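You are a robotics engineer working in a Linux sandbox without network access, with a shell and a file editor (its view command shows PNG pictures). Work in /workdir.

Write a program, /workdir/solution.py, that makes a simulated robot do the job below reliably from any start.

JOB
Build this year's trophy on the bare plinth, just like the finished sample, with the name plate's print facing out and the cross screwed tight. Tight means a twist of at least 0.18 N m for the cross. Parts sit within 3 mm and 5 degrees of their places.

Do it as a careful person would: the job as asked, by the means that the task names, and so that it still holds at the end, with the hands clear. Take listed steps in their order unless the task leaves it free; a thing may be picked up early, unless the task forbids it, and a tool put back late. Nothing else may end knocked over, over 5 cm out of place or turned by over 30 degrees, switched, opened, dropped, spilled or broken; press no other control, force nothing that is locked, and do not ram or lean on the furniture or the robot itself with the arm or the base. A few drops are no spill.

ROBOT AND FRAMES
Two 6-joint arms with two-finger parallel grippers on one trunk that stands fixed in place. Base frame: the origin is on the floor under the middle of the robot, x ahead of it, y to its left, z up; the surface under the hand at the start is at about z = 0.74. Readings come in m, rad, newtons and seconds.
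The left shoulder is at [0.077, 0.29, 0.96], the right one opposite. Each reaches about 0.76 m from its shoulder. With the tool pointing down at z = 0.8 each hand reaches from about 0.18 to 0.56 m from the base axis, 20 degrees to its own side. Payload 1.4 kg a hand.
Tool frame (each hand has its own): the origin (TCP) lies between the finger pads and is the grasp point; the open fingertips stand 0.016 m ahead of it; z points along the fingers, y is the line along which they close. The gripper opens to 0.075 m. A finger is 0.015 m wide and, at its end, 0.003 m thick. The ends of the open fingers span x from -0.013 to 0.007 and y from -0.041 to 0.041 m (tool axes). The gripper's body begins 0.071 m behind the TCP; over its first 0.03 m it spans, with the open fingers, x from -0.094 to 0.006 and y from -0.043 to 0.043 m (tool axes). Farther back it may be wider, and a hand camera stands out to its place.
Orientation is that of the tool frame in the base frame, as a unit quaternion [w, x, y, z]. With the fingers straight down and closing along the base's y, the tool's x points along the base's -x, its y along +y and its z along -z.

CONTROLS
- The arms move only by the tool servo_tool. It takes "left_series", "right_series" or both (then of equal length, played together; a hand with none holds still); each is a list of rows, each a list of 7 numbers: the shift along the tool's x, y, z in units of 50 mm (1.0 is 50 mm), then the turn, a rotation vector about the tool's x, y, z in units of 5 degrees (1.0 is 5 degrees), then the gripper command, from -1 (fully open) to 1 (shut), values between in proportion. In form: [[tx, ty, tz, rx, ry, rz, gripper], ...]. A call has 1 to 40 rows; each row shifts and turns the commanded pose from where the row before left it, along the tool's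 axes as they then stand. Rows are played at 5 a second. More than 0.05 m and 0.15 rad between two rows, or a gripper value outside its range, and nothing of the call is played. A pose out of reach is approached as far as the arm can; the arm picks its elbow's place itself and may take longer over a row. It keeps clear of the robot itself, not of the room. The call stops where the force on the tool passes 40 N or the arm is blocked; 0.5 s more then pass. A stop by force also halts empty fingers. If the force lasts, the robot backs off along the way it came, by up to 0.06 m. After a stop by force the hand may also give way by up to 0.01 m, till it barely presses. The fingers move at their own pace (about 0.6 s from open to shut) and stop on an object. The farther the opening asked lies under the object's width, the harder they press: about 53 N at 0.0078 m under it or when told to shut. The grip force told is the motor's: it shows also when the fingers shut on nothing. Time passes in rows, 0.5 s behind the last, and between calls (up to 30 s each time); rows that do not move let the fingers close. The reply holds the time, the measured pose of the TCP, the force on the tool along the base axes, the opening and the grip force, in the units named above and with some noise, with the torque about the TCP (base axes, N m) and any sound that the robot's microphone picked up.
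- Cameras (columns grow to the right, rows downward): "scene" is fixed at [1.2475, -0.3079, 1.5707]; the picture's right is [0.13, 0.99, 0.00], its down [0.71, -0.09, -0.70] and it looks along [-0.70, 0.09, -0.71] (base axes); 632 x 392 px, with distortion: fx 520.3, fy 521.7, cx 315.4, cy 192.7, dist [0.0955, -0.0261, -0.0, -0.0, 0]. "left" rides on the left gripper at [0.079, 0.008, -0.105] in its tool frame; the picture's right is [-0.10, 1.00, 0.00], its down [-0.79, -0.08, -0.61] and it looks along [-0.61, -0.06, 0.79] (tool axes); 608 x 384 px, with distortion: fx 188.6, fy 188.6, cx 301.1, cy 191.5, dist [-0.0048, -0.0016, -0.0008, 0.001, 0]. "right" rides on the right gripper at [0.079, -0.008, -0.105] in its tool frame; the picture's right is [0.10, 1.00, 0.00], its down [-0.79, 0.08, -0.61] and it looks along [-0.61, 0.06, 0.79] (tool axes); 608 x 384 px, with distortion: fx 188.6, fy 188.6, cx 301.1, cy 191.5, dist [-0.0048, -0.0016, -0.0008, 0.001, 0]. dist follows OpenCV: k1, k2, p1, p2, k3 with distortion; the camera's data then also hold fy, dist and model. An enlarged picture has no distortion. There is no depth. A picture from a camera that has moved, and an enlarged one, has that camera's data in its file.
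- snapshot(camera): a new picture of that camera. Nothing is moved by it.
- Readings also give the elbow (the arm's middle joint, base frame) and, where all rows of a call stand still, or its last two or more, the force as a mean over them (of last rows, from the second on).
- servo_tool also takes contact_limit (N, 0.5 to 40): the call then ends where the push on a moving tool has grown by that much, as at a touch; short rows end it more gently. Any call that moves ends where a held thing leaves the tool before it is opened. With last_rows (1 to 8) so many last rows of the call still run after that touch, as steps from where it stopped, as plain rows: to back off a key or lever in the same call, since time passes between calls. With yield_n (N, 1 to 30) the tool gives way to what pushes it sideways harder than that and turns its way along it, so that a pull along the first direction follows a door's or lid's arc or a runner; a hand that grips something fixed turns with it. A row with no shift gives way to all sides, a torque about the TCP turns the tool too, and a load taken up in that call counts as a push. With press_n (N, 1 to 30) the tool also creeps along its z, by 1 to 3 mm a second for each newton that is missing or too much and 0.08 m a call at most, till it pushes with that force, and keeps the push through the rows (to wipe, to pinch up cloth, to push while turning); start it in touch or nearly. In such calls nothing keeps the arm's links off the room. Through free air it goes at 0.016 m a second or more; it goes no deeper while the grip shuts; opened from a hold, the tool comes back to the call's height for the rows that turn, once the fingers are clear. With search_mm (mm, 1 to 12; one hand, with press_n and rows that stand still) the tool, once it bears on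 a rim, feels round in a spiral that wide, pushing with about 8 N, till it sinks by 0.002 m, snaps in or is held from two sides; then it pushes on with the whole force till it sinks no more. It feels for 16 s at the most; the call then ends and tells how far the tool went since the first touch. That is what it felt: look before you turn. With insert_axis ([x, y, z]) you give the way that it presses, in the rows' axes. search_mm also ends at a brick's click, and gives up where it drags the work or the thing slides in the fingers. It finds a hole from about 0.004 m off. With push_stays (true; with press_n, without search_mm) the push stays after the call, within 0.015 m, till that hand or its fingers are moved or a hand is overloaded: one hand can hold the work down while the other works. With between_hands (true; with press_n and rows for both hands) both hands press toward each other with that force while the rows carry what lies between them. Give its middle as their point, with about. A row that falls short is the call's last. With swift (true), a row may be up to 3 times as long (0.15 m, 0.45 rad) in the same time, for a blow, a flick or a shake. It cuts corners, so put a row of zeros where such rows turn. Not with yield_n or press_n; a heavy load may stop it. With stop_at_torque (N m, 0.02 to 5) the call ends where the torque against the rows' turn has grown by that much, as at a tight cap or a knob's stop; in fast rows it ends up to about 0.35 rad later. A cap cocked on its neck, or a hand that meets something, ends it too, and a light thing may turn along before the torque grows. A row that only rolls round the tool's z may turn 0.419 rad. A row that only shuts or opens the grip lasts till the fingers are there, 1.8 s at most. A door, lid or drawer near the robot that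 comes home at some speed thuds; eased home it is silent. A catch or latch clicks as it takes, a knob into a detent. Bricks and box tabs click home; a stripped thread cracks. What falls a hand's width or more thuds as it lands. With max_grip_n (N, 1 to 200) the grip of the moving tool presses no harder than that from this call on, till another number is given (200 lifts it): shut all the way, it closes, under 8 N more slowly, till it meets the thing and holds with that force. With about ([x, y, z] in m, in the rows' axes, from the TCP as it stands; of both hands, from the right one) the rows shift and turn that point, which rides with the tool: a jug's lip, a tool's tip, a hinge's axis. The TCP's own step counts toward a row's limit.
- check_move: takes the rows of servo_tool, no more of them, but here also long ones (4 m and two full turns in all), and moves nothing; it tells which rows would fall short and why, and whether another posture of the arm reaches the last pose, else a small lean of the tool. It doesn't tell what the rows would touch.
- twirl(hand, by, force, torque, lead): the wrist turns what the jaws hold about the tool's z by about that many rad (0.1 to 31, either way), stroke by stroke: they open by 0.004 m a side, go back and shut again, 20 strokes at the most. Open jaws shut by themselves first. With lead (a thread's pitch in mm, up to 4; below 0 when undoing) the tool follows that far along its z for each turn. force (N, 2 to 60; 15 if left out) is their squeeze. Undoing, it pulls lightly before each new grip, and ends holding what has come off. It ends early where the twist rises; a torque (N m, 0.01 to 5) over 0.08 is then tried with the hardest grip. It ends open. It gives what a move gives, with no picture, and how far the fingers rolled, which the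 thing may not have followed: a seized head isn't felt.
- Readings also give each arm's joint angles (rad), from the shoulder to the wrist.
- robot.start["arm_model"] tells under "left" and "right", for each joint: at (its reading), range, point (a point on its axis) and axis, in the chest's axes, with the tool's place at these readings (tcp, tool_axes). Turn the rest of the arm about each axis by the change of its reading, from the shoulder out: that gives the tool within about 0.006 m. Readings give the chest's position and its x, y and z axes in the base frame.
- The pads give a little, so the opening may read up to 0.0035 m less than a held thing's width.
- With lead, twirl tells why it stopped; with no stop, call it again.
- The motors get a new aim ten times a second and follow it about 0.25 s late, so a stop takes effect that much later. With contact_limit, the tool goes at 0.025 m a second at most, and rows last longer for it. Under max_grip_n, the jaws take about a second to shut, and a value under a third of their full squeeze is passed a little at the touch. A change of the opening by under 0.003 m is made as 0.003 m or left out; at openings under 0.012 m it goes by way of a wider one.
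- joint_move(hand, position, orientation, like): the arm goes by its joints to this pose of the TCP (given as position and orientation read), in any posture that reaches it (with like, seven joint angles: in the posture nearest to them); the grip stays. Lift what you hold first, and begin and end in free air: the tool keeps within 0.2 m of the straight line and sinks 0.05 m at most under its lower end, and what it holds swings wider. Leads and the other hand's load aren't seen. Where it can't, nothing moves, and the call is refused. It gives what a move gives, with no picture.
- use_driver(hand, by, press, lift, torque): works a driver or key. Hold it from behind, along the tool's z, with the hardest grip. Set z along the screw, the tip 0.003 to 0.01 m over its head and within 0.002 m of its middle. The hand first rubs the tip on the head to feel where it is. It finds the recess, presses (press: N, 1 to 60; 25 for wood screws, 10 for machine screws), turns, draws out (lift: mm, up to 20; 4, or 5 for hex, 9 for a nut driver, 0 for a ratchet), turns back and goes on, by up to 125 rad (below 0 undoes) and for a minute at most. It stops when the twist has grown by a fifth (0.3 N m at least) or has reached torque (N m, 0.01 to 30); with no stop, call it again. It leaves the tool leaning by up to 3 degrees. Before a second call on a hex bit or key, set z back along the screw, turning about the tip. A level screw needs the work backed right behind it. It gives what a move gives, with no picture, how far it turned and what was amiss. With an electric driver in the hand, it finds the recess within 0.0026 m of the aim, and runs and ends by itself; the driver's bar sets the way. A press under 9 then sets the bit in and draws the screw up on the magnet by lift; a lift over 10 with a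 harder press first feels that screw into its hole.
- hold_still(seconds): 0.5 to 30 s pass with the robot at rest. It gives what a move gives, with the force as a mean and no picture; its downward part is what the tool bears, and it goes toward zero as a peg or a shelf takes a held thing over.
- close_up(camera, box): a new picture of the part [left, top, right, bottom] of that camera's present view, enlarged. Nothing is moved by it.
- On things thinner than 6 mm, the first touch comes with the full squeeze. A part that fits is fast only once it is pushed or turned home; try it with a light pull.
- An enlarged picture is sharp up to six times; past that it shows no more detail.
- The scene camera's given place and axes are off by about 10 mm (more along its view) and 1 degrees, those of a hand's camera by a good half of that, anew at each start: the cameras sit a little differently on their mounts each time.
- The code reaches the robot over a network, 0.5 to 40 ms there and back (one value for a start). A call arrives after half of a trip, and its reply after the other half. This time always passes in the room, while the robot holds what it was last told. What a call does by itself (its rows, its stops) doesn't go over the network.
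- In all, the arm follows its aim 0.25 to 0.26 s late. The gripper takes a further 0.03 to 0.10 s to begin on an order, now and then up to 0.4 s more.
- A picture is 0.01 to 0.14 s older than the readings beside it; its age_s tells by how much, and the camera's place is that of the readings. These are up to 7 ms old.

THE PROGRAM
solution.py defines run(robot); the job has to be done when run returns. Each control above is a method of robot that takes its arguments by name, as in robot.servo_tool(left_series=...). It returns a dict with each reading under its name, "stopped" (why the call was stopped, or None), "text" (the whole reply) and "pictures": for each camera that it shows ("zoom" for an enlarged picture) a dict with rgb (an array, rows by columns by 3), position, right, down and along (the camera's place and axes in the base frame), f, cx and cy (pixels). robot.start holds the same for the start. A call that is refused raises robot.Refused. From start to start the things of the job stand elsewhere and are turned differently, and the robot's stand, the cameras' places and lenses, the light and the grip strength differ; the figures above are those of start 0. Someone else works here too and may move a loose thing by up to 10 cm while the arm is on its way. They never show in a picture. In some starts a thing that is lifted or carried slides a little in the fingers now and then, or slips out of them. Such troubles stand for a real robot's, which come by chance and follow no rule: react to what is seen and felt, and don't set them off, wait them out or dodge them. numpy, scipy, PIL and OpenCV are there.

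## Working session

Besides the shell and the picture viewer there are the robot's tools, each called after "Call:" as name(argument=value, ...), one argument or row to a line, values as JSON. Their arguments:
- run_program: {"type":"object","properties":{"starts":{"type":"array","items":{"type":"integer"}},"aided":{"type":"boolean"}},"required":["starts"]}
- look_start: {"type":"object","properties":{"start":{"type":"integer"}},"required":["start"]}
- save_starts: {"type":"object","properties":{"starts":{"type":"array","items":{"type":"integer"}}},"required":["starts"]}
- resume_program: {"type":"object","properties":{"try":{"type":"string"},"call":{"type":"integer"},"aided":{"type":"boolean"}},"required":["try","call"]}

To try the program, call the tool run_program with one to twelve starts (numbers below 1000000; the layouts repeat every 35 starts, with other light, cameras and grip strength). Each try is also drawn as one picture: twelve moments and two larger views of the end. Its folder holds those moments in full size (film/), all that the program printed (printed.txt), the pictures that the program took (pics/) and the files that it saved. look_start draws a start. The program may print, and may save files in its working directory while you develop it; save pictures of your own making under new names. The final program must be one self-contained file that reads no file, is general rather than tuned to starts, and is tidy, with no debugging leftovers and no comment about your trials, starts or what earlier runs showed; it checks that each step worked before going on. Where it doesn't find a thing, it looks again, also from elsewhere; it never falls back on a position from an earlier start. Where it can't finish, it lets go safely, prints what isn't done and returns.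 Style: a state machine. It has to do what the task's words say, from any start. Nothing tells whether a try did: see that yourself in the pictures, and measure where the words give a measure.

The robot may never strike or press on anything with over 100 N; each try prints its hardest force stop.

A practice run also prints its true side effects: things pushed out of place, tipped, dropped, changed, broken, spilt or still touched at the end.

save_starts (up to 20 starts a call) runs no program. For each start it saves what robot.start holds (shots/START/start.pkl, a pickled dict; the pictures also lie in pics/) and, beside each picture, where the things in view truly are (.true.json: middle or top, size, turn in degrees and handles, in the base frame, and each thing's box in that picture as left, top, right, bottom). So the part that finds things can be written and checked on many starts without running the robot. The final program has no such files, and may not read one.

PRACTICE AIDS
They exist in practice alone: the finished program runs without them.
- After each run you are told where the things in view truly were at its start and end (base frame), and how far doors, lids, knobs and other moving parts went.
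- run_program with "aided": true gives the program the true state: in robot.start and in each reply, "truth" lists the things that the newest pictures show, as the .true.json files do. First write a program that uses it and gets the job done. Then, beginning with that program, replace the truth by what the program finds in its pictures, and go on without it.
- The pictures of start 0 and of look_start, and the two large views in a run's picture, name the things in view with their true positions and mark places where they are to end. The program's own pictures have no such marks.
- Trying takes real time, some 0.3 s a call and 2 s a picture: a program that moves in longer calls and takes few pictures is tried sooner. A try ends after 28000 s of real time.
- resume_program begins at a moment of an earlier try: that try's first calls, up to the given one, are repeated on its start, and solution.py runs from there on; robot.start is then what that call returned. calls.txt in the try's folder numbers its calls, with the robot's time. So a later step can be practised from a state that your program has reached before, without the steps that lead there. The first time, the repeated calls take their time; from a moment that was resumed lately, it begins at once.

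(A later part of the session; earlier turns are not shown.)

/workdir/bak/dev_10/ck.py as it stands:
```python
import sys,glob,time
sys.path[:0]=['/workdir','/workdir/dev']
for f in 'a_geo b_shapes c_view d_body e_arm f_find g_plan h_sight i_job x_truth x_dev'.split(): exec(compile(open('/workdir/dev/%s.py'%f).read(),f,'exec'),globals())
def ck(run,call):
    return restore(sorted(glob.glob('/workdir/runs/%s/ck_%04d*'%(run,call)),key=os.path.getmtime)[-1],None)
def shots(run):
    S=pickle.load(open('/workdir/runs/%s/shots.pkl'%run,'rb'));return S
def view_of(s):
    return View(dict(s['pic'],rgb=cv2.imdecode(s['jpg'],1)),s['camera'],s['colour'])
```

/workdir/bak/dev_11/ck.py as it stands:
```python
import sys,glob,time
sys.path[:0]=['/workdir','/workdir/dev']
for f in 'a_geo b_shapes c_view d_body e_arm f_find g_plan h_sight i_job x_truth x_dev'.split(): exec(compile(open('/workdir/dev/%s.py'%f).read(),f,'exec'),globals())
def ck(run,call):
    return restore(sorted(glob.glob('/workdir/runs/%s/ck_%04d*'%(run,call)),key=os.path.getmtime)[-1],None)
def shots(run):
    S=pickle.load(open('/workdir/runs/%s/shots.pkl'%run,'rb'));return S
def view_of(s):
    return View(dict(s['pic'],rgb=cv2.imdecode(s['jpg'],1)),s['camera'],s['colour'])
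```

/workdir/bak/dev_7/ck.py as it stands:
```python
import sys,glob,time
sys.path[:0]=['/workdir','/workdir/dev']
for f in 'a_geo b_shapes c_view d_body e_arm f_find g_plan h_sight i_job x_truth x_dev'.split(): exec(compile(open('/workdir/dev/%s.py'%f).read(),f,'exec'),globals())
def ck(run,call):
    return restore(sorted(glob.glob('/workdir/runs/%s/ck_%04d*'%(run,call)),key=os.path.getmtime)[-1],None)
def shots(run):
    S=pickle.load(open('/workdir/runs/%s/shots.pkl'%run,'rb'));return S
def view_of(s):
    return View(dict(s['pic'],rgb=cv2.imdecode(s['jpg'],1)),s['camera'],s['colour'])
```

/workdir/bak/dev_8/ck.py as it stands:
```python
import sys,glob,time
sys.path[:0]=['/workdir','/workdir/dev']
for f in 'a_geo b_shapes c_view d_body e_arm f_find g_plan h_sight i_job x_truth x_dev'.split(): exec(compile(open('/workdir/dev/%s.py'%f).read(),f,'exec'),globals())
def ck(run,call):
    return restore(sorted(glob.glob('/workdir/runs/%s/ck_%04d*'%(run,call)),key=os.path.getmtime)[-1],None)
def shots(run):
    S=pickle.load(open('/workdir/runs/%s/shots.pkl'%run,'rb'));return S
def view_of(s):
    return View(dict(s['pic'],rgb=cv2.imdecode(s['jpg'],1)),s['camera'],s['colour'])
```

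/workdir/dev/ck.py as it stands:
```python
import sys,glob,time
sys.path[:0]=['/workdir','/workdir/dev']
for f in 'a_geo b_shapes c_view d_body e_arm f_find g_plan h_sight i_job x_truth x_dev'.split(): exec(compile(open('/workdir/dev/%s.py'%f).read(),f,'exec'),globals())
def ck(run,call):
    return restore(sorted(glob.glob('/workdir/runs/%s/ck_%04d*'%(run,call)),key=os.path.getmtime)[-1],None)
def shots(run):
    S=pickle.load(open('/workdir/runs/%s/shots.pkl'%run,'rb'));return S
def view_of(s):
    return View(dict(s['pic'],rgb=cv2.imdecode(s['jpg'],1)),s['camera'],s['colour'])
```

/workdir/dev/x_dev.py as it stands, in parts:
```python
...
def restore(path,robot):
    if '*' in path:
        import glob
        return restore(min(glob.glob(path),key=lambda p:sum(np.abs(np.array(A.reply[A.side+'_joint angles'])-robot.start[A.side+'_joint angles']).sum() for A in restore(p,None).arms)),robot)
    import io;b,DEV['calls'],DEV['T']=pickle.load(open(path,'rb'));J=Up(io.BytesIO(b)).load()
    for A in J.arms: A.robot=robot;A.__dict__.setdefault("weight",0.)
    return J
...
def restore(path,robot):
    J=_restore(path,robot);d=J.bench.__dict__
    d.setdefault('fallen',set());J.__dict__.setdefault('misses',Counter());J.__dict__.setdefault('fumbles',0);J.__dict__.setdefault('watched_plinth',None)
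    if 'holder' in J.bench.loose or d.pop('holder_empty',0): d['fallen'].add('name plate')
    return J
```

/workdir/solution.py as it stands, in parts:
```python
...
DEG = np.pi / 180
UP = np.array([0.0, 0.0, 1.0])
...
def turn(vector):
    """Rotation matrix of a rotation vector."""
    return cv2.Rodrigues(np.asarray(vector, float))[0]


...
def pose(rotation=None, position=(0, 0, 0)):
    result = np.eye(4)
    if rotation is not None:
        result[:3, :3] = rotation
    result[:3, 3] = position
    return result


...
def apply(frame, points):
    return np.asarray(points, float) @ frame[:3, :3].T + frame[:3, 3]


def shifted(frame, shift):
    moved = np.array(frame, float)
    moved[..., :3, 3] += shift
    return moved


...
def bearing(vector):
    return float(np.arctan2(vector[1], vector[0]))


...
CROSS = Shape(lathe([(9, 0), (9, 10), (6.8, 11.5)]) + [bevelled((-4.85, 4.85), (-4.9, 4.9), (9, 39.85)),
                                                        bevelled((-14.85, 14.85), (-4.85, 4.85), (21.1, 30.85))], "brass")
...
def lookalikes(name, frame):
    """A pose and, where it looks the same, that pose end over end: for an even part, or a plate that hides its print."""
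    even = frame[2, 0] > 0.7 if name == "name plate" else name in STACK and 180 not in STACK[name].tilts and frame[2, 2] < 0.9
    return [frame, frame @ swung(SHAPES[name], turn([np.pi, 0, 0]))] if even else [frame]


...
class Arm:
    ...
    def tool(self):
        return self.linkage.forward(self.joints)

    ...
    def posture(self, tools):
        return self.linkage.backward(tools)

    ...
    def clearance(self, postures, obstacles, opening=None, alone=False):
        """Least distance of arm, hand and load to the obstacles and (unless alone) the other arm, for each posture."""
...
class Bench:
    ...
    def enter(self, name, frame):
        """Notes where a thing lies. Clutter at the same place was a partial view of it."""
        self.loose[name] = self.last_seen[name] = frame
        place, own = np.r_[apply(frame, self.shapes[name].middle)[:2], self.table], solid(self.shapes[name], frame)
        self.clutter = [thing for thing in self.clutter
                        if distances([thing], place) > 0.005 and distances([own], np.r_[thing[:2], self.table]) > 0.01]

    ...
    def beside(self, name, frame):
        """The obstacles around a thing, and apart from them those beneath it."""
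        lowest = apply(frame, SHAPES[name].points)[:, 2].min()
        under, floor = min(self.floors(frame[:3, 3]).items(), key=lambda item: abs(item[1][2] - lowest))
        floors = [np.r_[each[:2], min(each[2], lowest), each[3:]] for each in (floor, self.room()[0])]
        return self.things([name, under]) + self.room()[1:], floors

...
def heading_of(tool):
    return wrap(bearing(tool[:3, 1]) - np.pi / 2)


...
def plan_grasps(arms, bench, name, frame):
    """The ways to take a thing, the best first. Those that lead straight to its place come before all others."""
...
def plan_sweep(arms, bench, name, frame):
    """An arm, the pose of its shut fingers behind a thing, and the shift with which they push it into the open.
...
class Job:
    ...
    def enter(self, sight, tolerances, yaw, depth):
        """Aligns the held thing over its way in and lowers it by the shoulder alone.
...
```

View /workdir/v/a.png

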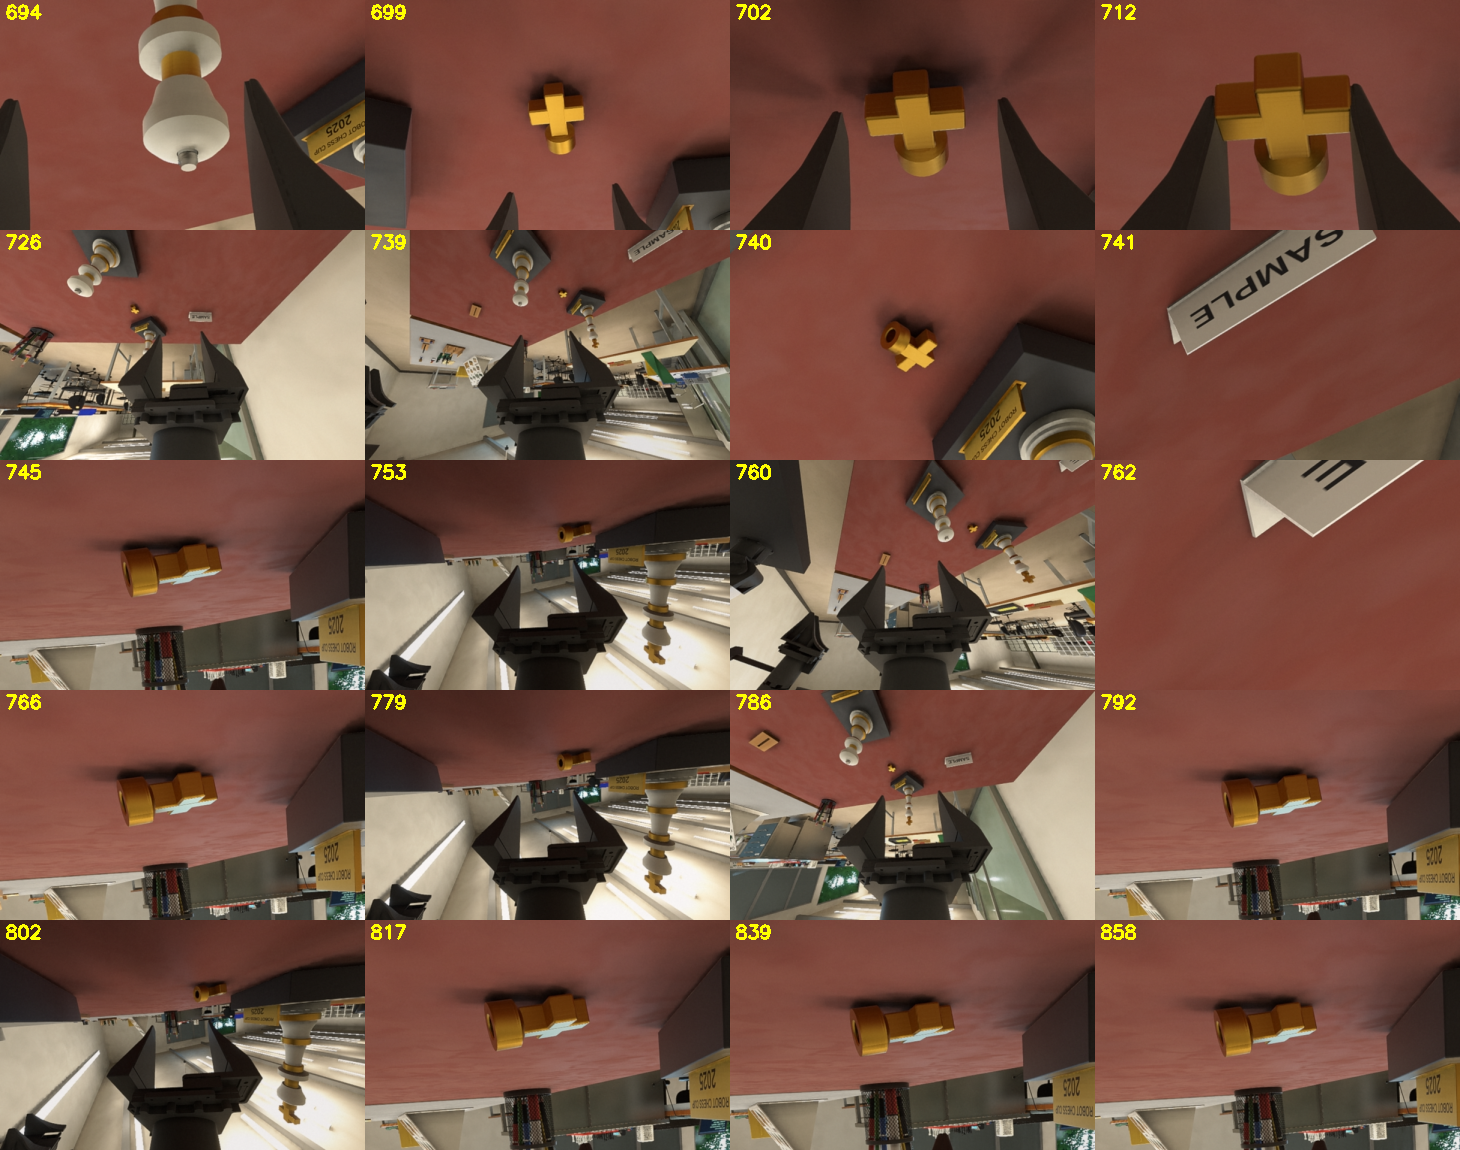

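```bash
cd /workdir && sed -n '/^def odd_grasp_choices/,/^def /p' solution.py; sed -n '/^def pinching/,/^def /p' solution.py;  sed -n '/    def clearance/,/    def /p' solution.py; sed -n '/^def lookalikes/,/^def /p' solution.py; cat > dev/t82.py <<'E'
from ck import *
J=restore(glob.glob('/workdir/runs/069_start395/ck_0603_PICK*')[0],None);B=J.bench
print('plinth',B.plinth[:3,3].round(3),'sample',B.sample[:3,3].round(3),bearing(B.sample[:3,0])/DEG,B.table,B.clutter)
f0=B.loose['cross'];print(apply(f0,CROSS.middle).round(3),bearing(f0[:3,2])/DEG)
d=B.plinth[:3,3]-(.478,.09,.77)
f=shifted(pose(turn((-82+150)*DEG*UP)@f0[:3,:3],f0[:3,3]),0*UP)
print('f0 yaw truth -150 at .61,.177; 395 had it moved?')
for yaw in (8,-172,):
    f=pose(turn((yaw*DEG-bearing(f0[:3,2]))*UP)@f0[:3,:3],f0[:3,3]);f=shifted(f,np.r_[(np.array([.675,.097])+d[:2]-apply(f,CROSS.middle)[:2]),0])
    B.fallen.add('cross');B.enter('cross',f)
    g=[x for fr in lookalikes('cross',f) for x in plan_grasps(J.arms,B,'cross',fr)];print(yaw,'grasps',len(g))
    t=time.time();a,tool,sh=plan_sweep(J.arms,B,'cross',f)
    things,floors=B.beside('cross',f)
    print(a.side,'lean',np.degrees(np.arccos(-tool[2,2])),'heading',heading_of(tool)/DEG,'shift',sh.round(3),'floor',a.clearance(a.posture(tool),floors,0.,alone=True),time.time()-t)
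E
OMP_NUM_THREADS=1 python3 dev/t82.py
```

```text
def odd_grasp_choices(name, frame, outward):
    """The grasps on a thing that is tipped over: pinches along a nearly level line, at some points (mm) across and up it."""
    shape, (x, y, z) = SHAPES[name], frame[:3, :3].T
    floor = apply(frame, shape.points)[:, 2].min() + SKIM
    if name == "name plate":
        pinches = [(WIDEST, y, [(0, up) for up in (24, 30, 17, 10, 4)]), (0.022, x, [(0, 26)]),
                   (0.05, z, [(across, 17) for across in (0, -12, 12, -22, 22, -30, 30)])]
    elif name == "cross":
        pinches = [(0.048, x, [(0, 26)]), (0.058, z, [(0, 20)]), (POST_OPENING, y, [(0, 26)])]
    else:
        ways = [UP] if abs(z[2]) < 0.95 else [level(outward + aside) for aside in np.arange(6) * 30 * DEG]
        up = (shape.belly if z[2] < -0.9 else shape.waist) / MM
        pinches = [(min(WIDEST, 2 * shape.radius + 0.016), unit(np.cross(z, way)), [(0, up)]) for way in ways]

    def choice(point, line, lean, extra):
        axes = leaning(bearing(line) - np.pi / 2, lean)
        axes = turn(np.arcsin(line[2]) * np.cross(axes[:, 1], UP)) @ axes
        position = point - axes @ PAD_POINT
        position[2] = max(position[2], floor - np.min(FINGER_CORNERS @ axes[2]))
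        tool = pose(axes, position)
        return tool, 2 * abs(angle_between(axes[:, 2], -z) - 42 * DEG) + abs(wrap(heading_of(tool) - outward)) + extra

    return [(opening, [choice(apply(frame, np.r_[0, point] * MM), sign * line, lean, 0.7 * rank + abs(point[0]) / 4)
                       for rank, point in enumerate(points) for sign in (1, -1) for lean in LEANS])
            for opening, line, points in pinches if abs(line[2]) < 0.75]


def grasp_choices(name, frame, outward):
def pinching(point, floor, heading, lean):
    """The tool's pose with its pads over a point and its lowest corner at a height."""
    axes = leaning(heading, lean)
    position = point - axes @ PAD_POINT
    position[2] = floor - np.min(FINGER_CORNERS @ axes[2])
    return pose(axes, position)


def heading_of(tool):
    def clearance(self, postures, obstacles, opening=None, alone=False):
        """Least distance of arm, hand and load to the obstacles and (unless alone) the other arm, for each posture."""
        centres, radii = self.spheres(postures, opening)
        others = OWN_BODY[:2] + [min(OWN_BODY[2:], key=lambda body: body[1] * self.linkage.base[1])]
        gaps = distances(list(obstacles) + others, centres) - radii
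        gaps[:, :-7] = np.minimum(gaps[:, :-7], distances(OWN_BODY[2:], centres[:, :-7]) - radii[:-7])
        if alone:
            return gaps.min(1)
        return np.minimum(gaps.min(1), self.apart(postures, self.other, [self.other.joints], opening))

    def apart(self, postures, other, other_postures, opening=None):
def lookalikes(name, frame):
    """A pose and, where it looks the same, that pose end over end: for an even part, or a plate that hides its print."""
    even = frame[2, 0] > 0.7 if name == "name plate" else name in STACK and 180 not in STACK[name].tilts and frame[2, 2] < 0.9
    return [frame, frame @ swung(SHAPES[name], turn([np.pi, 0, 0]))] if even else [frame]


def rests(name):
plinth [0.49 0.07 0.77] sample [0.8  0.1  0.77] 27.235541309769992 0.7421111725573021 [array([0.73, 0.36, 0.83, 0.06, 0.04, 1.52, 0.  ])]
[0.62 0.16 0.75] 117.74730382303633
f0 yaw truth -150 at .61,.177; 395 had it moved?
8 grasps 0
left lean 63.0 heading -60.128823753574366 shift [-0.04 -0.06  0.  ] floor [-0.02] 1.0281224250793457
-172 grasps 0
left lean 63.0 heading -58.55494446666388 shift [-0.04 -0.06  0.  ] floor [-0.02] 0.967867374420166
```

```bash
cd /workdir && cmp solution.py bak/final_1.py && echo same && wc -l solution.py dev/g_*.py && cat dev/t82.py
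```

```text
same
  2622 solution.py
   381 dev/g_plan.py
  3003 total
from ck import *
J=restore(glob.glob('/workdir/runs/069_start395/ck_0603_PICK*')[0],None);B=J.bench
print('plinth',B.plinth[:3,3].round(3),'sample',B.sample[:3,3].round(3),bearing(B.sample[:3,0])/DEG,B.table,B.clutter)
f0=B.loose['cross'];print(apply(f0,CROSS.middle).round(3),bearing(f0[:3,2])/DEG)
d=B.plinth[:3,3]-(.478,.09,.77)
f=shifted(pose(turn((-82+150)*DEG*UP)@f0[:3,:3],f0[:3,3]),0*UP)
print('f0 yaw truth -150 at .61,.177; 395 had it moved?')
for yaw in (8,-172,):
    f=pose(turn((yaw*DEG-bearing(f0[:3,2]))*UP)@f0[:3,:3],f0[:3,3]);f=shifted(f,np.r_[(np.array([.675,.097])+d[:2]-apply(f,CROSS.middle)[:2]),0])
    B.fallen.add('cross');B.enter('cross',f)
    g=[x for fr in lookalikes('cross',f) for x in plan_grasps(J.arms,B,'cross',fr)];print(yaw,'grasps',len(g))
    t=time.time();a,tool,sh=plan_sweep(J.arms,B,'cross',f)
    things,floors=B.beside('cross',f)
    print(a.side,'lean',np.degrees(np.arccos(-tool[2,2])),'heading',heading_of(tool)/DEG,'shift',sh.round(3),'floor',a.clearance(a.posture(tool),floors,0.,alone=True),time.time()-t)
```

```bash
cd /workdir && cat dev/g_plan.py
```

```text
# ---------------------------------------------------------------- the table, and ways to take things

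TABLE = 0.74
TALLEST = 0.25              # nothing on the table stands higher than this
GRID = np.mgrid[0.14:0.87:0.04, -0.72:0.73:0.04].reshape(2, -1).T       # places at which the table is looked at
POST_OPENING = 26 * MM      # lets the fingers swing freely about the top of the cross
APPROACH = 0.045            # the hand comes straight down from this far above a grasp
SKIM = 1.5 * MM             # the fingertips are aligned no lower than this over what a thing lies on
SWEEP_LENGTH = 0.07         # a thing that is out of the fingers' reach is pushed this far
LEANS = np.arange(-24, 64, 3) * DEG


def footprint(points):
    """The least upright box around some points."""
    (x, y), (length, width), degrees = cv2.minAreaRect(np.float32(points[:, :2]) * 1000)
    return prism(x * MM, y * MM, points[:, 2].max(), length * MM, width * MM, degrees * DEG)


def solid(shape, frame):
    """The obstacle that a thing makes."""
    points = apply(frame, shape.points)
    if (isinstance(shape, TurnedPart) or shape is CROSS) and abs(frame[2, 2]) > 0.95:
        return prism(*frame[:2, 3], points[:, 2].max(), radius=shape.radius)
    return footprint(points)


def in_front(piece, points, eye):
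    """Is the eye on a piece's side of that face of its box which parts it best from some points?"""
    faces = np.r_[np.eye(3), -np.eye(3)]
    extents = np.max(piece @ faces.T, 0)
    best = np.argmax(np.min(points @ faces.T, 0) - extents)
    return faces[best] @ eye < extents[best]


class Bench:
    """What is known of the table and the things on it."""

    def __init__(self):
        self.table = TABLE
        self.bare = np.zeros(len(GRID), bool)       # where the table's top has been seen
        self.plinth = self.sample = None
        self.plinth_lost = False
        self.loose = {}                             # poses of the things that lie on the table
        self.last_seen = {}                         # their last known poses, which outlast a loss
        self.built = []                             # names of the things that are in place on the plinth
        self.fallen = set()                         # names of the things that may lie anyhow; the plate once it is out
        self.clutter = []                           # obstacles for whatever else was seen

    def enter(self, name, frame):
        """Notes where a thing lies. Clutter at the same place was a partial view of it."""
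        self.loose[name] = self.last_seen[name] = frame
        place, own = np.r_[apply(frame, self.shapes[name].middle)[:2], self.table], solid(self.shapes[name], frame)
        self.clutter = [thing for thing in self.clutter
                        if distances([thing], place) > 0.005 and distances([own], np.r_[thing[:2], self.table]) > 0.01]

    def add_clutter(self, obstacle):
        """Of two estimates of one thing, the lower one is kept."""
        same = [thing for thing in self.clutter if np.linalg.norm(thing[:2] - obstacle[:2]) < 0.025]
        self.clutter = [thing for thing in self.clutter if np.linalg.norm(thing[:2] - obstacle[:2]) >= 0.025]
        self.clutter.append(min(same + [obstacle], key=lambda thing: thing[2]))

    @property
    def shapes(self):
        """What each thing looks like on the table."""
        return {**AT_REST, **{name: SHAPES[name] for name in self.fallen}}

    @property
    def grid(self):
        return np.c_[GRID, np.full(len(GRID), self.table)]

    def room(self):
        """The table, and walls to either side beyond which there may be anything."""
        sides = np.r_[GRID[self.bare, 1], -0.62, 0.5]
        return [prism(0.5, 0, self.table, 1.4, 3.0), prism(0.5, sides.min() - 0.5, 2.0, 2.0, 1.0),
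                prism(0.5, sides.max() + 0.5, 2.0, 2.0, 1.0)]

    def unknown(self):
        """The obstacles while it is not known what stands where."""
        return self.obstacles() + [prism(0.8, 0, self.table + TALLEST, 0.9, 3.0), prism(0.5, 0, self.table + 0.06, 1.0, 3.0)]

    def covers(self, camera, name, points):
        """The other things that may hide some points from a camera, in the camera's frame."""
        solids = [(frame, piece) for other, frame in self.loose.items() if other != name
                  for piece in (self.shapes[other].pieces if other == "holder" else [self.shapes[other].points])]
        solids += [(self.plinth, np.vstack(placed(other))) for other in self.built
                   if other != name and (name not in self.built or other == "name plate")]
        if name not in self.built:
            solids += [(self.plinth, piece) for piece in PLINTH_BLOCK + ROD]
        solids = [apply(inverse(camera) @ frame, piece) for frame, piece in solids
                  if in_front(piece, apply(inverse(frame), points), apply(inverse(frame), camera[:3, 3]))]
        return [piece for piece in solids if piece[:, 2].min() > 0.005]

    def floors(self, place):
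        """The obstacles on which a thing near a place may lie, by name."""
        found = {"table": self.room()[0], "plinth": footprint(apply(self.plinth, PLINTH_POINTS))}
        if "holder" in self.loose:
            found["holder"] = footprint(apply(self.loose["holder"], HOLDER))
        return {name: floor for name, floor in found.items() if distances([floor], np.r_[place[:2], self.table]) < 0.04}

    def trophies(self, without=()):
        """The obstacles that the plinth, what is built on it and the sample make."""
        found = []
        for plinth, names in ((self.plinth, set(self.built) - set(without)), (self.sample, SHAPES)):
            if plinth is not None:
                found += [footprint(apply(plinth, PLINTH_POINTS))] * (plinth is self.sample or "plinth" not in without)
                found += [solid(SHAPES[name], plinth @ goal_on_plinth(name)) for name in names]
        if self.plinth is not None and "rod" not in without:
            found.append(prism(*apply(self.plinth, ROD_LENGTH * UP), radius=ROD_RADIUS))
        return found

    def things(self, without=()):
        return (self.clutter + self.trophies(without)
                + [solid(self.shapes[name], frame) for name, frame in self.loose.items() if name not in without])

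    def obstacles(self, without=()):
        return self.room() + self.things(without)

    def beside(self, name, frame):
        """The obstacles around a thing, and apart from them those beneath it."""
        lowest = apply(frame, SHAPES[name].points)[:, 2].min()
        under, floor = min(self.floors(frame[:3, 3]).items(), key=lambda item: abs(item[1][2] - lowest))
        floors = [np.r_[each[:2], min(each[2], lowest), each[3:]] for each in (floor, self.room()[0])]
        return self.things([name, under]) + self.room()[1:], floors

    def free_spots(self, name):
        near = cdist(GRID, GRID) < 0.06
        return self.grid[(near @ self.bare.astype(int) >= 7) & (distances(self.things([name]), self.grid) > 0.05)]


def pinching(point, floor, heading, lean):
    """The tool's pose with its pads over a point and its lowest corner at a height."""
    axes = leaning(heading, lean)
    position = point - axes @ PAD_POINT
    position[2] = floor - np.min(FINGER_CORNERS @ axes[2])
    return pose(axes, position)


def heading_of(tool):
    return wrap(bearing(tool[:3, 1]) - np.pi / 2)


def lean_of(tool):
    return float(np.arctan2(-tool[2, 0], -tool[2, 2]))


def carrying(frame, hold, heading):
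    """The tool's pose that holds a thing at a pose, turned about the thing's upright to give a heading."""
    swing = heading - heading_of(frame @ inverse(hold))
    return pose(turn(swing * UP) @ frame[:3, :3], frame[:3, 3]) @ inverse(hold)


def pivoted(hold, turning):
    """A hold after its thing has turned about the pads."""
    return pose(turn(turning), PAD_POINT) @ pose(None, -PAD_POINT) @ hold


def outward_of(arm, frame):
    return bearing(frame[:3, 3] - arm.linkage.base)


def workable(arm, tools, lifts, slack=0.07):
    """For each tool pose: does the arm reach it at all these heights above it?"""
    lifted = np.stack([shifted(np.array(tools), lift * UP) for lift in lifts], 1)
    return arm.linkage.slack(arm.posture(lifted)).min(1) > slack


def odd_grasp_choices(name, frame, outward):
    """The grasps on a thing that is tipped over: pinches along a nearly level line, at some points (mm) across and up it."""
    shape, (x, y, z) = SHAPES[name], frame[:3, :3].T
    floor = apply(frame, shape.points)[:, 2].min() + SKIM
    if name == "name plate":
        pinches = [(WIDEST, y, [(0, up) for up in (24, 30, 17, 10, 4)]), (0.022, x, [(0, 26)]),
                   (0.05, z, [(across, 17) for across in (0, -12, 12, -22, 22, -30, 30)])]
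    elif name == "cross":
        pinches = [(0.048, x, [(0, 26)]), (0.058, z, [(0, 20)]), (POST_OPENING, y, [(0, 26)])]
    else:
        ways = [UP] if abs(z[2]) < 0.95 else [level(outward + aside) for aside in np.arange(6) * 30 * DEG]
        up = (shape.belly if z[2] < -0.9 else shape.waist) / MM
        pinches = [(min(WIDEST, 2 * shape.radius + 0.016), unit(np.cross(z, way)), [(0, up)]) for way in ways]

    def choice(point, line, lean, extra):
        axes = leaning(bearing(line) - np.pi / 2, lean)
        axes = turn(np.arcsin(line[2]) * np.cross(axes[:, 1], UP)) @ axes
        position = point - axes @ PAD_POINT
        position[2] = max(position[2], floor - np.min(FINGER_CORNERS @ axes[2]))
        tool = pose(axes, position)
        return tool, 2 * abs(angle_between(axes[:, 2], -z) - 42 * DEG) + abs(wrap(heading_of(tool) - outward)) + extra

    return [(opening, [choice(apply(frame, np.r_[0, point] * MM), sign * line, lean, 0.7 * rank + abs(point[0]) / 4)
                       for rank, point in enumerate(points) for sign in (1, -1) for lean in LEANS])
            for opening, line, points in pinches if abs(line[2]) < 0.75]


def grasp_choices(name, frame, outward):
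    """Families of tool poses that take a resting thing: the opening that they need, and each pose with its cost."""
    place = frame[:3, 3]

    def family(point, floor, headings, best_lean, weight, extra=0.0):
        return [(pinching(point, floor, heading, lean), weight * abs(lean - best_lean * DEG) + abs(wrap(heading - outward)) + extra)
                for lean in LEANS for heading in headings]

    if not usual(name, frame):
        return odd_grasp_choices(name, frame, outward)
    if name == "name plate":
        ahead = bearing(frame[:3, 0]) + np.array([0, np.pi])
        return [(WIDEST, family(place, place[2] + 18 * MM, ahead, 39, 4) + family(place, place[2] + 27 * MM, ahead, 39, 4, 2)),
                (0.022, family(place, place[2] + 20 * MM, ahead + np.pi / 2, 24, 2, 1))]
    if name == "cross":
        along = bearing(frame[:3, 2]) + np.array([0, np.pi])
        bar, middle = apply(frame, [26 * MM * UP, CROSS.middle])
        return [(0.048, family(bar, bar[2] - 4.5 * MM, along, -6, 4)),
                (0.058, family(middle, bar[2] - 4.5 * MM, along + np.pi / 2, 30, 2, 1))]
    part, headings = STACK[name], outward + np.arange(-135, 136, 15) * DEG
    return [(min(WIDEST, part.width + 0.016), family(place, place[2] + part.pinch, headings, 44, 6)
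             + family(place, place[2] + part.waist - 0.001, headings[7:12], 44, 6, 2))]


def deliverable(arm, bench, name, holds, opening, caution=1.0):
    """For each way of holding a thing: can the arm bring it to its place on the plinth?"""
    if name == "name plate":
        tools = bench.plinth @ goal_on_plinth(name) @ np.linalg.inv(holds)
        good = workable(arm, tools, (0, 0.05), 0.07 * caution)
        good &= (tools @ arm.mount)[:, 2, 3] > bench.plinth[2, 3] + 0.02 * caution
        for lift in (0, 0.03):
            postures = arm.posture(shifted(tools[good], lift * UP))
            good[good] = arm.clearance(postures, bench.obstacles([name]), opening, alone=True) > 0.006 * caution
        return good
    tip = bench.plinth @ pose(None, ROD_LENGTH * UP)
    tools = [carrying(tip, hold, outward_of(arm, tip)) for hold in holds]
    least, most = (60, 180) if name == "cross" else (33, 68)
    steep = np.array([least < lean_of(tool) / DEG < most and abs(tool[2, 1]) < 0.3 for tool in tools])
    return steep & workable(arm, tools, (0.04, 0, -0.01) if name == "cross" else (0.04, 0, -0.05))


def layable(name, hold, opening):
    """The rests (rank and upward direction) in which a hand can leave a thing that it holds so."""
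    spheres, ups = hand_spheres(opening), stable_ups(name, -hold[2, :3])
    lowest = np.min(apply(inverse(hold), spheres[:, :3]) @ ups.T - spheres[:, 3:], 0) - np.min(SHAPES[name].points @ ups.T, 0)
    return [(rank, up) for rank, up in enumerate(ups) if lowest[rank] > -0.002 and hold[2, :3] @ up < -0.3]


Grasp = namedtuple("Grasp", "cost arm frame hold opening")


def rest_posture(arm, table, variant=0):
    heading, lean, x, y = ((-0.15, 0.35, 0.26, 0.31), (-0.5, 0.45, 0.29, 0.22), (0.1, 0.15, 0.25, 0.27))[variant]
    sign = np.sign(arm.linkage.base[1])
    return arm.posture(pose(leaning(sign * heading, lean), (x, sign * y, table + 0.32)))


def plan_grasps(arms, bench, name, frame):
    """The ways to take a thing, the best first. Those that lead straight to its place come before all others."""
    grasps, shape = [], SHAPES[name]
    marks, (things, floors) = apply(frame, (shape.middle + shape.corners) / 2), bench.beside(name, frame)
    for arm in arms:
        for opening, choices in grasp_choices(name, frame, outward_of(arm, frame)):
            tools, costs = map(np.array, zip(*choices))
            keep = workable(arm, tools, (0, APPROACH), 0.015)
            if not keep.any():
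                continue
            tools, holds, postures = tools[keep], np.linalg.inv(tools[keep]) @ frame, arm.posture(tools[keep])
            above = arm.posture(shifted(tools, APPROACH * UP))
            gaps = np.minimum(*(arm.clearance(each, things, opening, alone=True) for each in (postures, above)))
            gaps = np.minimum(gaps, arm.apart(above, arm.other, [rest_posture(arm.other, bench.table)], opening))
            heights = arm.clearance(postures, floors, opening, alone=True)
            hidden = sum(weight * ~arm.sees(arm.posture(shifted(tools, lift * UP)), marks, things, opening, True).all(1)
                         for lift, weight in ((APPROACH, 4), (0.004, 2)))
            detours = np.array([0 if direct else 2 + min([rank for rank, _ in layable(name, hold, opening)], default=9)
                                for hold, direct in zip(holds, deliverable(arm, bench, name, holds, opening))])
            reach = np.linalg.norm(frame[:2, 3] - arm.linkage.base[:2])
            cramped = (250 * np.maximum(0.02 - gaps, 0) + 60 * np.maximum(0.08 - arm.linkage.slack(postures), 0)
                       + 500 * np.maximum(0.003 - heights, 0))
            costs = costs[keep] + cramped + hidden + 3 * reach + 10 * detours
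            grasps += [Grasp(costs[index], arm, frame, holds[index], opening)
                       for index in np.flatnonzero((gaps > 0.003) & (heights > 0.0005))]
    return sorted(grasps, key=lambda grasp: grasp.cost)


def leavings(name, hold, opening, held):
    """The poses over the origin in which a hand can leave a thing: lying still, or else as it is held and as low as can be."""
    shape, spheres = SHAPES[name], hand_spheres(opening)
    rest = resting(shape, held[:3, :3])
    lowest = np.min(apply(rest @ inverse(hold), spheres[:, :3])[:, 2] - spheres[:, 3])
    return ([resting(shape, Rotation.align_vectors([UP], [up])[0].as_matrix()) for _, up in layable(name, hold, opening)]
            + [shifted(rest, max(-lowest, 0) * UP)])


def plan_relay(arm, bench, name, hold):
    """A pose on free table in which the arm can leave a thing, for a better grasp."""
    arms, opening, trials = (arm, arm.other), min(arm.opening + 0.016, WIDEST), []
    taken_along = {"name plate": (1, 0, -1), "cross": UP}.get(name, -UP)
    rests = leavings(name, hold, opening, arm.tool @ hold)
    for rest in rests:
        if trials and rest is rests[-1]:
            break
        frames = np.array([standing(*spot, yaw) @ rest for spot in bench.free_spots(name) for yaw in np.arange(0, 360, 20) * DEG]
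                          ).reshape(-1, 4, 4)
        frames = frames[workable(arm, frames @ inverse(hold), (0, APPROACH), 0.12)]
        postures = arm.posture(frames @ inverse(hold))
        gaps = arm.clearance(postures, bench.things([name]) + bench.room()[1:], opening, True)
        fine = (gaps > 0.015) & (arm.clearance(postures, bench.room()[:1], opening, True) > -0.003)
        frames, gaps = frames[fine], gaps[fine]
        costs = [min(6 * abs(np.linalg.norm(frame[:2, 3] - each.linkage.base[:2]) - 0.42)
                     + np.hypot(*way[:2]) * abs(wrap(bearing(way) - outward_of(each, frame))) for each in arms)
                 + 0.5 * abs(wrap(heading_of(frame @ inverse(hold)) - outward_of(arm, frame))) - 50 * min(gap, 0.04)
                 for frame, way, gap in zip(frames, frames[:, :3, :3] @ taken_along, gaps)]
        trials += [(min((grasp.cost for grasp in plan_grasps(arms, bench, name, frame)), default=np.inf), frame)
                   for frame in frames[np.argsort(costs)[:10]]]
    if not trials:
        raise Trouble("there is no free place to put the %s" % name)
    return min(trials, key=lambda trial: trial[0])[1]


def plan_sweep(arms, bench, name, frame):
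    """An arm, the pose of its shut fingers behind a thing, and the shift with which they push it into the open.

    A plate that stands is pushed over onto its back.
    """
    shape, things, choices = SHAPES[name], bench.things([name]) + bench.room()[1:], []
    points, middle, shares = apply(frame, shape.points), apply(frame, shape.middle), np.linspace(0, 1, 5)[:, None]
    floor = max(middle[2] - 0.002, points[:, 2].min())
    for way in map(level, np.arange(0, 360, 15) * DEG):
        room = distances(things, points + shares[..., None] * SWEEP_LENGTH * way).min(1)
        if room.min() < min(room[0], 0) - 0.003 or np.sum(cdist(bench.grid[bench.bare], [middle + 0.1 * way]) < 0.06) < 3:
            continue
        behind = middle + (np.min((points - middle) @ way) - 0.008) * way
        for arm in arms:
            tools = np.array([pinching(behind + across * np.cross(UP, way), floor, outward_of(arm, frame) + aside, lean)
                              for across in np.array([0, -0.5, 0.5]) * np.abs((points - middle) @ np.cross(UP, way)).max()
                              for aside in np.arange(-80, 81, 20) * DEG for lean in LEANS[4::5]])
            shifts = [APPROACH * UP, SWEEP_LENGTH * way + APPROACH * UP, *(shares * SWEEP_LENGTH * way)]
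            postures = arm.posture(np.stack([shifted(tools, shift) for shift in shifts]))
            keep = arm.linkage.slack(postures).min(0) > 0.03
            if keep.any():
                gaps = np.min([arm.clearance(each, things, 0.0, alone=True) for each in postures[:, keep]], 0)
                gaps = np.minimum(gaps, arm.clearance(postures[2, keep], [solid(shape, frame)], 0.0, alone=True) + 0.004)
                costs = (np.linalg.norm(tools[keep] @ np.r_[PAD_POINT, 1] - np.r_[behind, 1], axis=1) - 6 * np.minimum(gaps, 0.008)
                         - min(room[-1], 0.04) - 0.2 * (shape is PLATE) * way @ frame[:3, 0])
                choices += [(cost, arm, tool, SWEEP_LENGTH * way) for cost, tool, gap in zip(costs, tools[keep], gaps) if gap > 0.001]
    if not choices:
        raise Trouble("no hand can get at the %s" % name)
    return min(choices, key=lambda choice: choice[0])[1:]


def turning_grip(cross, heading, lean, lift=0.0):
    """The tool's pose on the top of the cross as it stands on the rod."""
    return pinching(cross[:3, 3], cross[2, 3] + 33 * MM + lift, heading, lean)


def plan_strokes(arms, bench, cross):
    """The arm, the lean and the range of headings that leave most room for quarter turns of the cross."""
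    best = []
    for arm, lean in ((arm, lean) for arm in arms for lean in np.array([55, 62, 69]) * DEG):
        headings = outward_of(arm, cross) + np.arange(-70, 71, 5) * DEG
        postures = arm.posture(np.array([turning_grip(cross, heading, lean) for heading in headings]))
        gaps = arm.clearance(postures, bench.obstacles(SHAPES), POST_OPENING, alone=True)
        room = np.minimum(np.minimum(2 * arm.linkage.slack(postures), 0.3), np.nan_to_num(gaps) * 25)
        best += [(room[low:low + 21].min() - 0.002 * abs(low - 4) - 0.3 * (lean - 55 * DEG), arm, lean, headings[low:low + 21])
                 for low in range(9)]
    room, *choice = max(best, key=lambda choice: choice[0])
    if room < -0.08:
        raise Trouble("neither arm can turn the cross")
    return choice


def plan_hold_down(arm, bench, sweep):
    """The pose in which a shut hand bears on the plinth, clear of the other arm's postures."""
    points = apply(bench.plinth, block((-8, -35), (-46, 46), (0,)))
    choices = [(pinching(point, point[2], outward_of(arm, bench.plinth) + aside, lean), abs(lean - 0.6) + abs(aside) / 2 + index // 2)
               for index, point in enumerate(points) for lean in np.arange(20, 61, 5) * DEG for aside in np.arange(-70, 71, 10) * DEG]
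    tools, costs = map(np.array, zip(*choices))
    keep = workable(arm, tools, (0, APPROACH))
    gaps = np.inf
    for lift in (0.012, APPROACH):
        postures = arm.posture(shifted(tools[keep], lift * UP))
        gaps = np.minimum(gaps, np.minimum(arm.clearance(postures, bench.obstacles(), 0.0, alone=True) + 0.01,
                                           arm.apart(postures, arm.other, sweep, 0.0)))
    if not np.any(gaps > 0.012):
        raise Trouble("the %s hand has no room to hold the plinth down" % arm.side)
    return tools[keep][np.argmin(costs[keep] - 200 * np.minimum(gaps, 0.021))]
```

```bash
cd /workdir && ls dev/g_* && cat mk.sh && grep -n "plan_sweep" -r dev/g_*.py && cat dev/ck.py && cat dev/e30.py
```

```text
dev/g_plan.py
#!/bin/bash
# usage: [R=checkpoint] mk.sh file...   (dev files after the library)
cd /workdir/dev && cat a_geo.py b_shapes.py c_view.py d_body.py e_arm.py f_find.py g_plan.py h_sight.py i_job.py $(for f in "$@"; do echo $f.py; done) > ../solution.py && echo "RESUME='$R'" >> ../solution.py && python3 -m py_compile ../solution.py && rm -rf ../__pycache__
315:def plan_sweep(arms, bench, name, frame):
import sys,glob,time
sys.path[:0]=['/workdir','/workdir/dev']
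for f in 'a_geo b_shapes c_view d_body e_arm f_find g_plan h_sight i_job x_truth x_dev'.split(): exec(compile(open('/workdir/dev/%s.py'%f).read(),f,'exec'),globals())
def ck(run,call):
    return restore(sorted(glob.glob('/workdir/runs/%s/ck_%04d*'%(run,call)),key=os.path.getmtime)[-1],None)
def shots(run):
    S=pickle.load(open('/workdir/runs/%s/shots.pkl'%run,'rb'));return S
def view_of(s):
    return View(dict(s['pic'],rgb=cv2.imdecode(s['jpg'],1)),s['camera'],s['colour'])
STOP_AFTER=6
def peek(J,n):
    T={t['name']:t for t in J.robot.snapshot(camera='scene').get('truth',())}
    LOG('      truth',[(t['centre'],t['yaw'],t['tilt']) for t in (T.get(n),) if t])
def hook(f):
    def g(J):
        if DEV.get('slip') is None: DEV['ok']=True;return State.DONE
        return f(J)
    return g
Job.thread=hook(Job.thread);Job.start_cross=hook(Job.start_cross)
def main(robot):
    global SHAPES
    J=Job(robot);J.calibrate();B=J.bench;L=J.lookout;L.survey(list(SHAPES));rng=np.random.default_rng(int(B.plinth[0,3]*1e7))
    for n in rng.permutation(list(STACK)+['cross','cross'])[:3]:
        n=str(n);SHAPES={n:SHAPES[n],**SHAPES};J.name=n;c0=DEV['calls'];J.troubles.clear();J.picks.clear();B.fallen.discard(n)
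        try:
            for _ in range(4):
                if J.choose() is State.PICK and J.pick() is State.ROUTE: break
            A=J.arm;s=J.route();u=rng.random();DEV['ok']=False
            if u<.65:
                A.glide([shifted(A.tool,rng.uniform((-.008,-.008,-.03),(.008,.008,.03)))],.004)
                A.set_opening(J.width+.016);A.set_opening(0);J.state=State.ROUTE
            else:
                L.rest(A.other,B.obstacles());DEV['slip']=A.side,rng.uniform(.05,.4),J.width;J.state=s
            LOG('#### drop',n,u);J.run();print('>>',n,'low' if u<.65 else 'carry','OK' if DEV['ok'] else 'FAIL','picks',J.picks[n],'calls',DEV['calls']-c0)
            if J.hold is not None: J.set_down()
        except Trouble as t:
            print('setup trouble',n,t)
            if J.hold is not None: return
```

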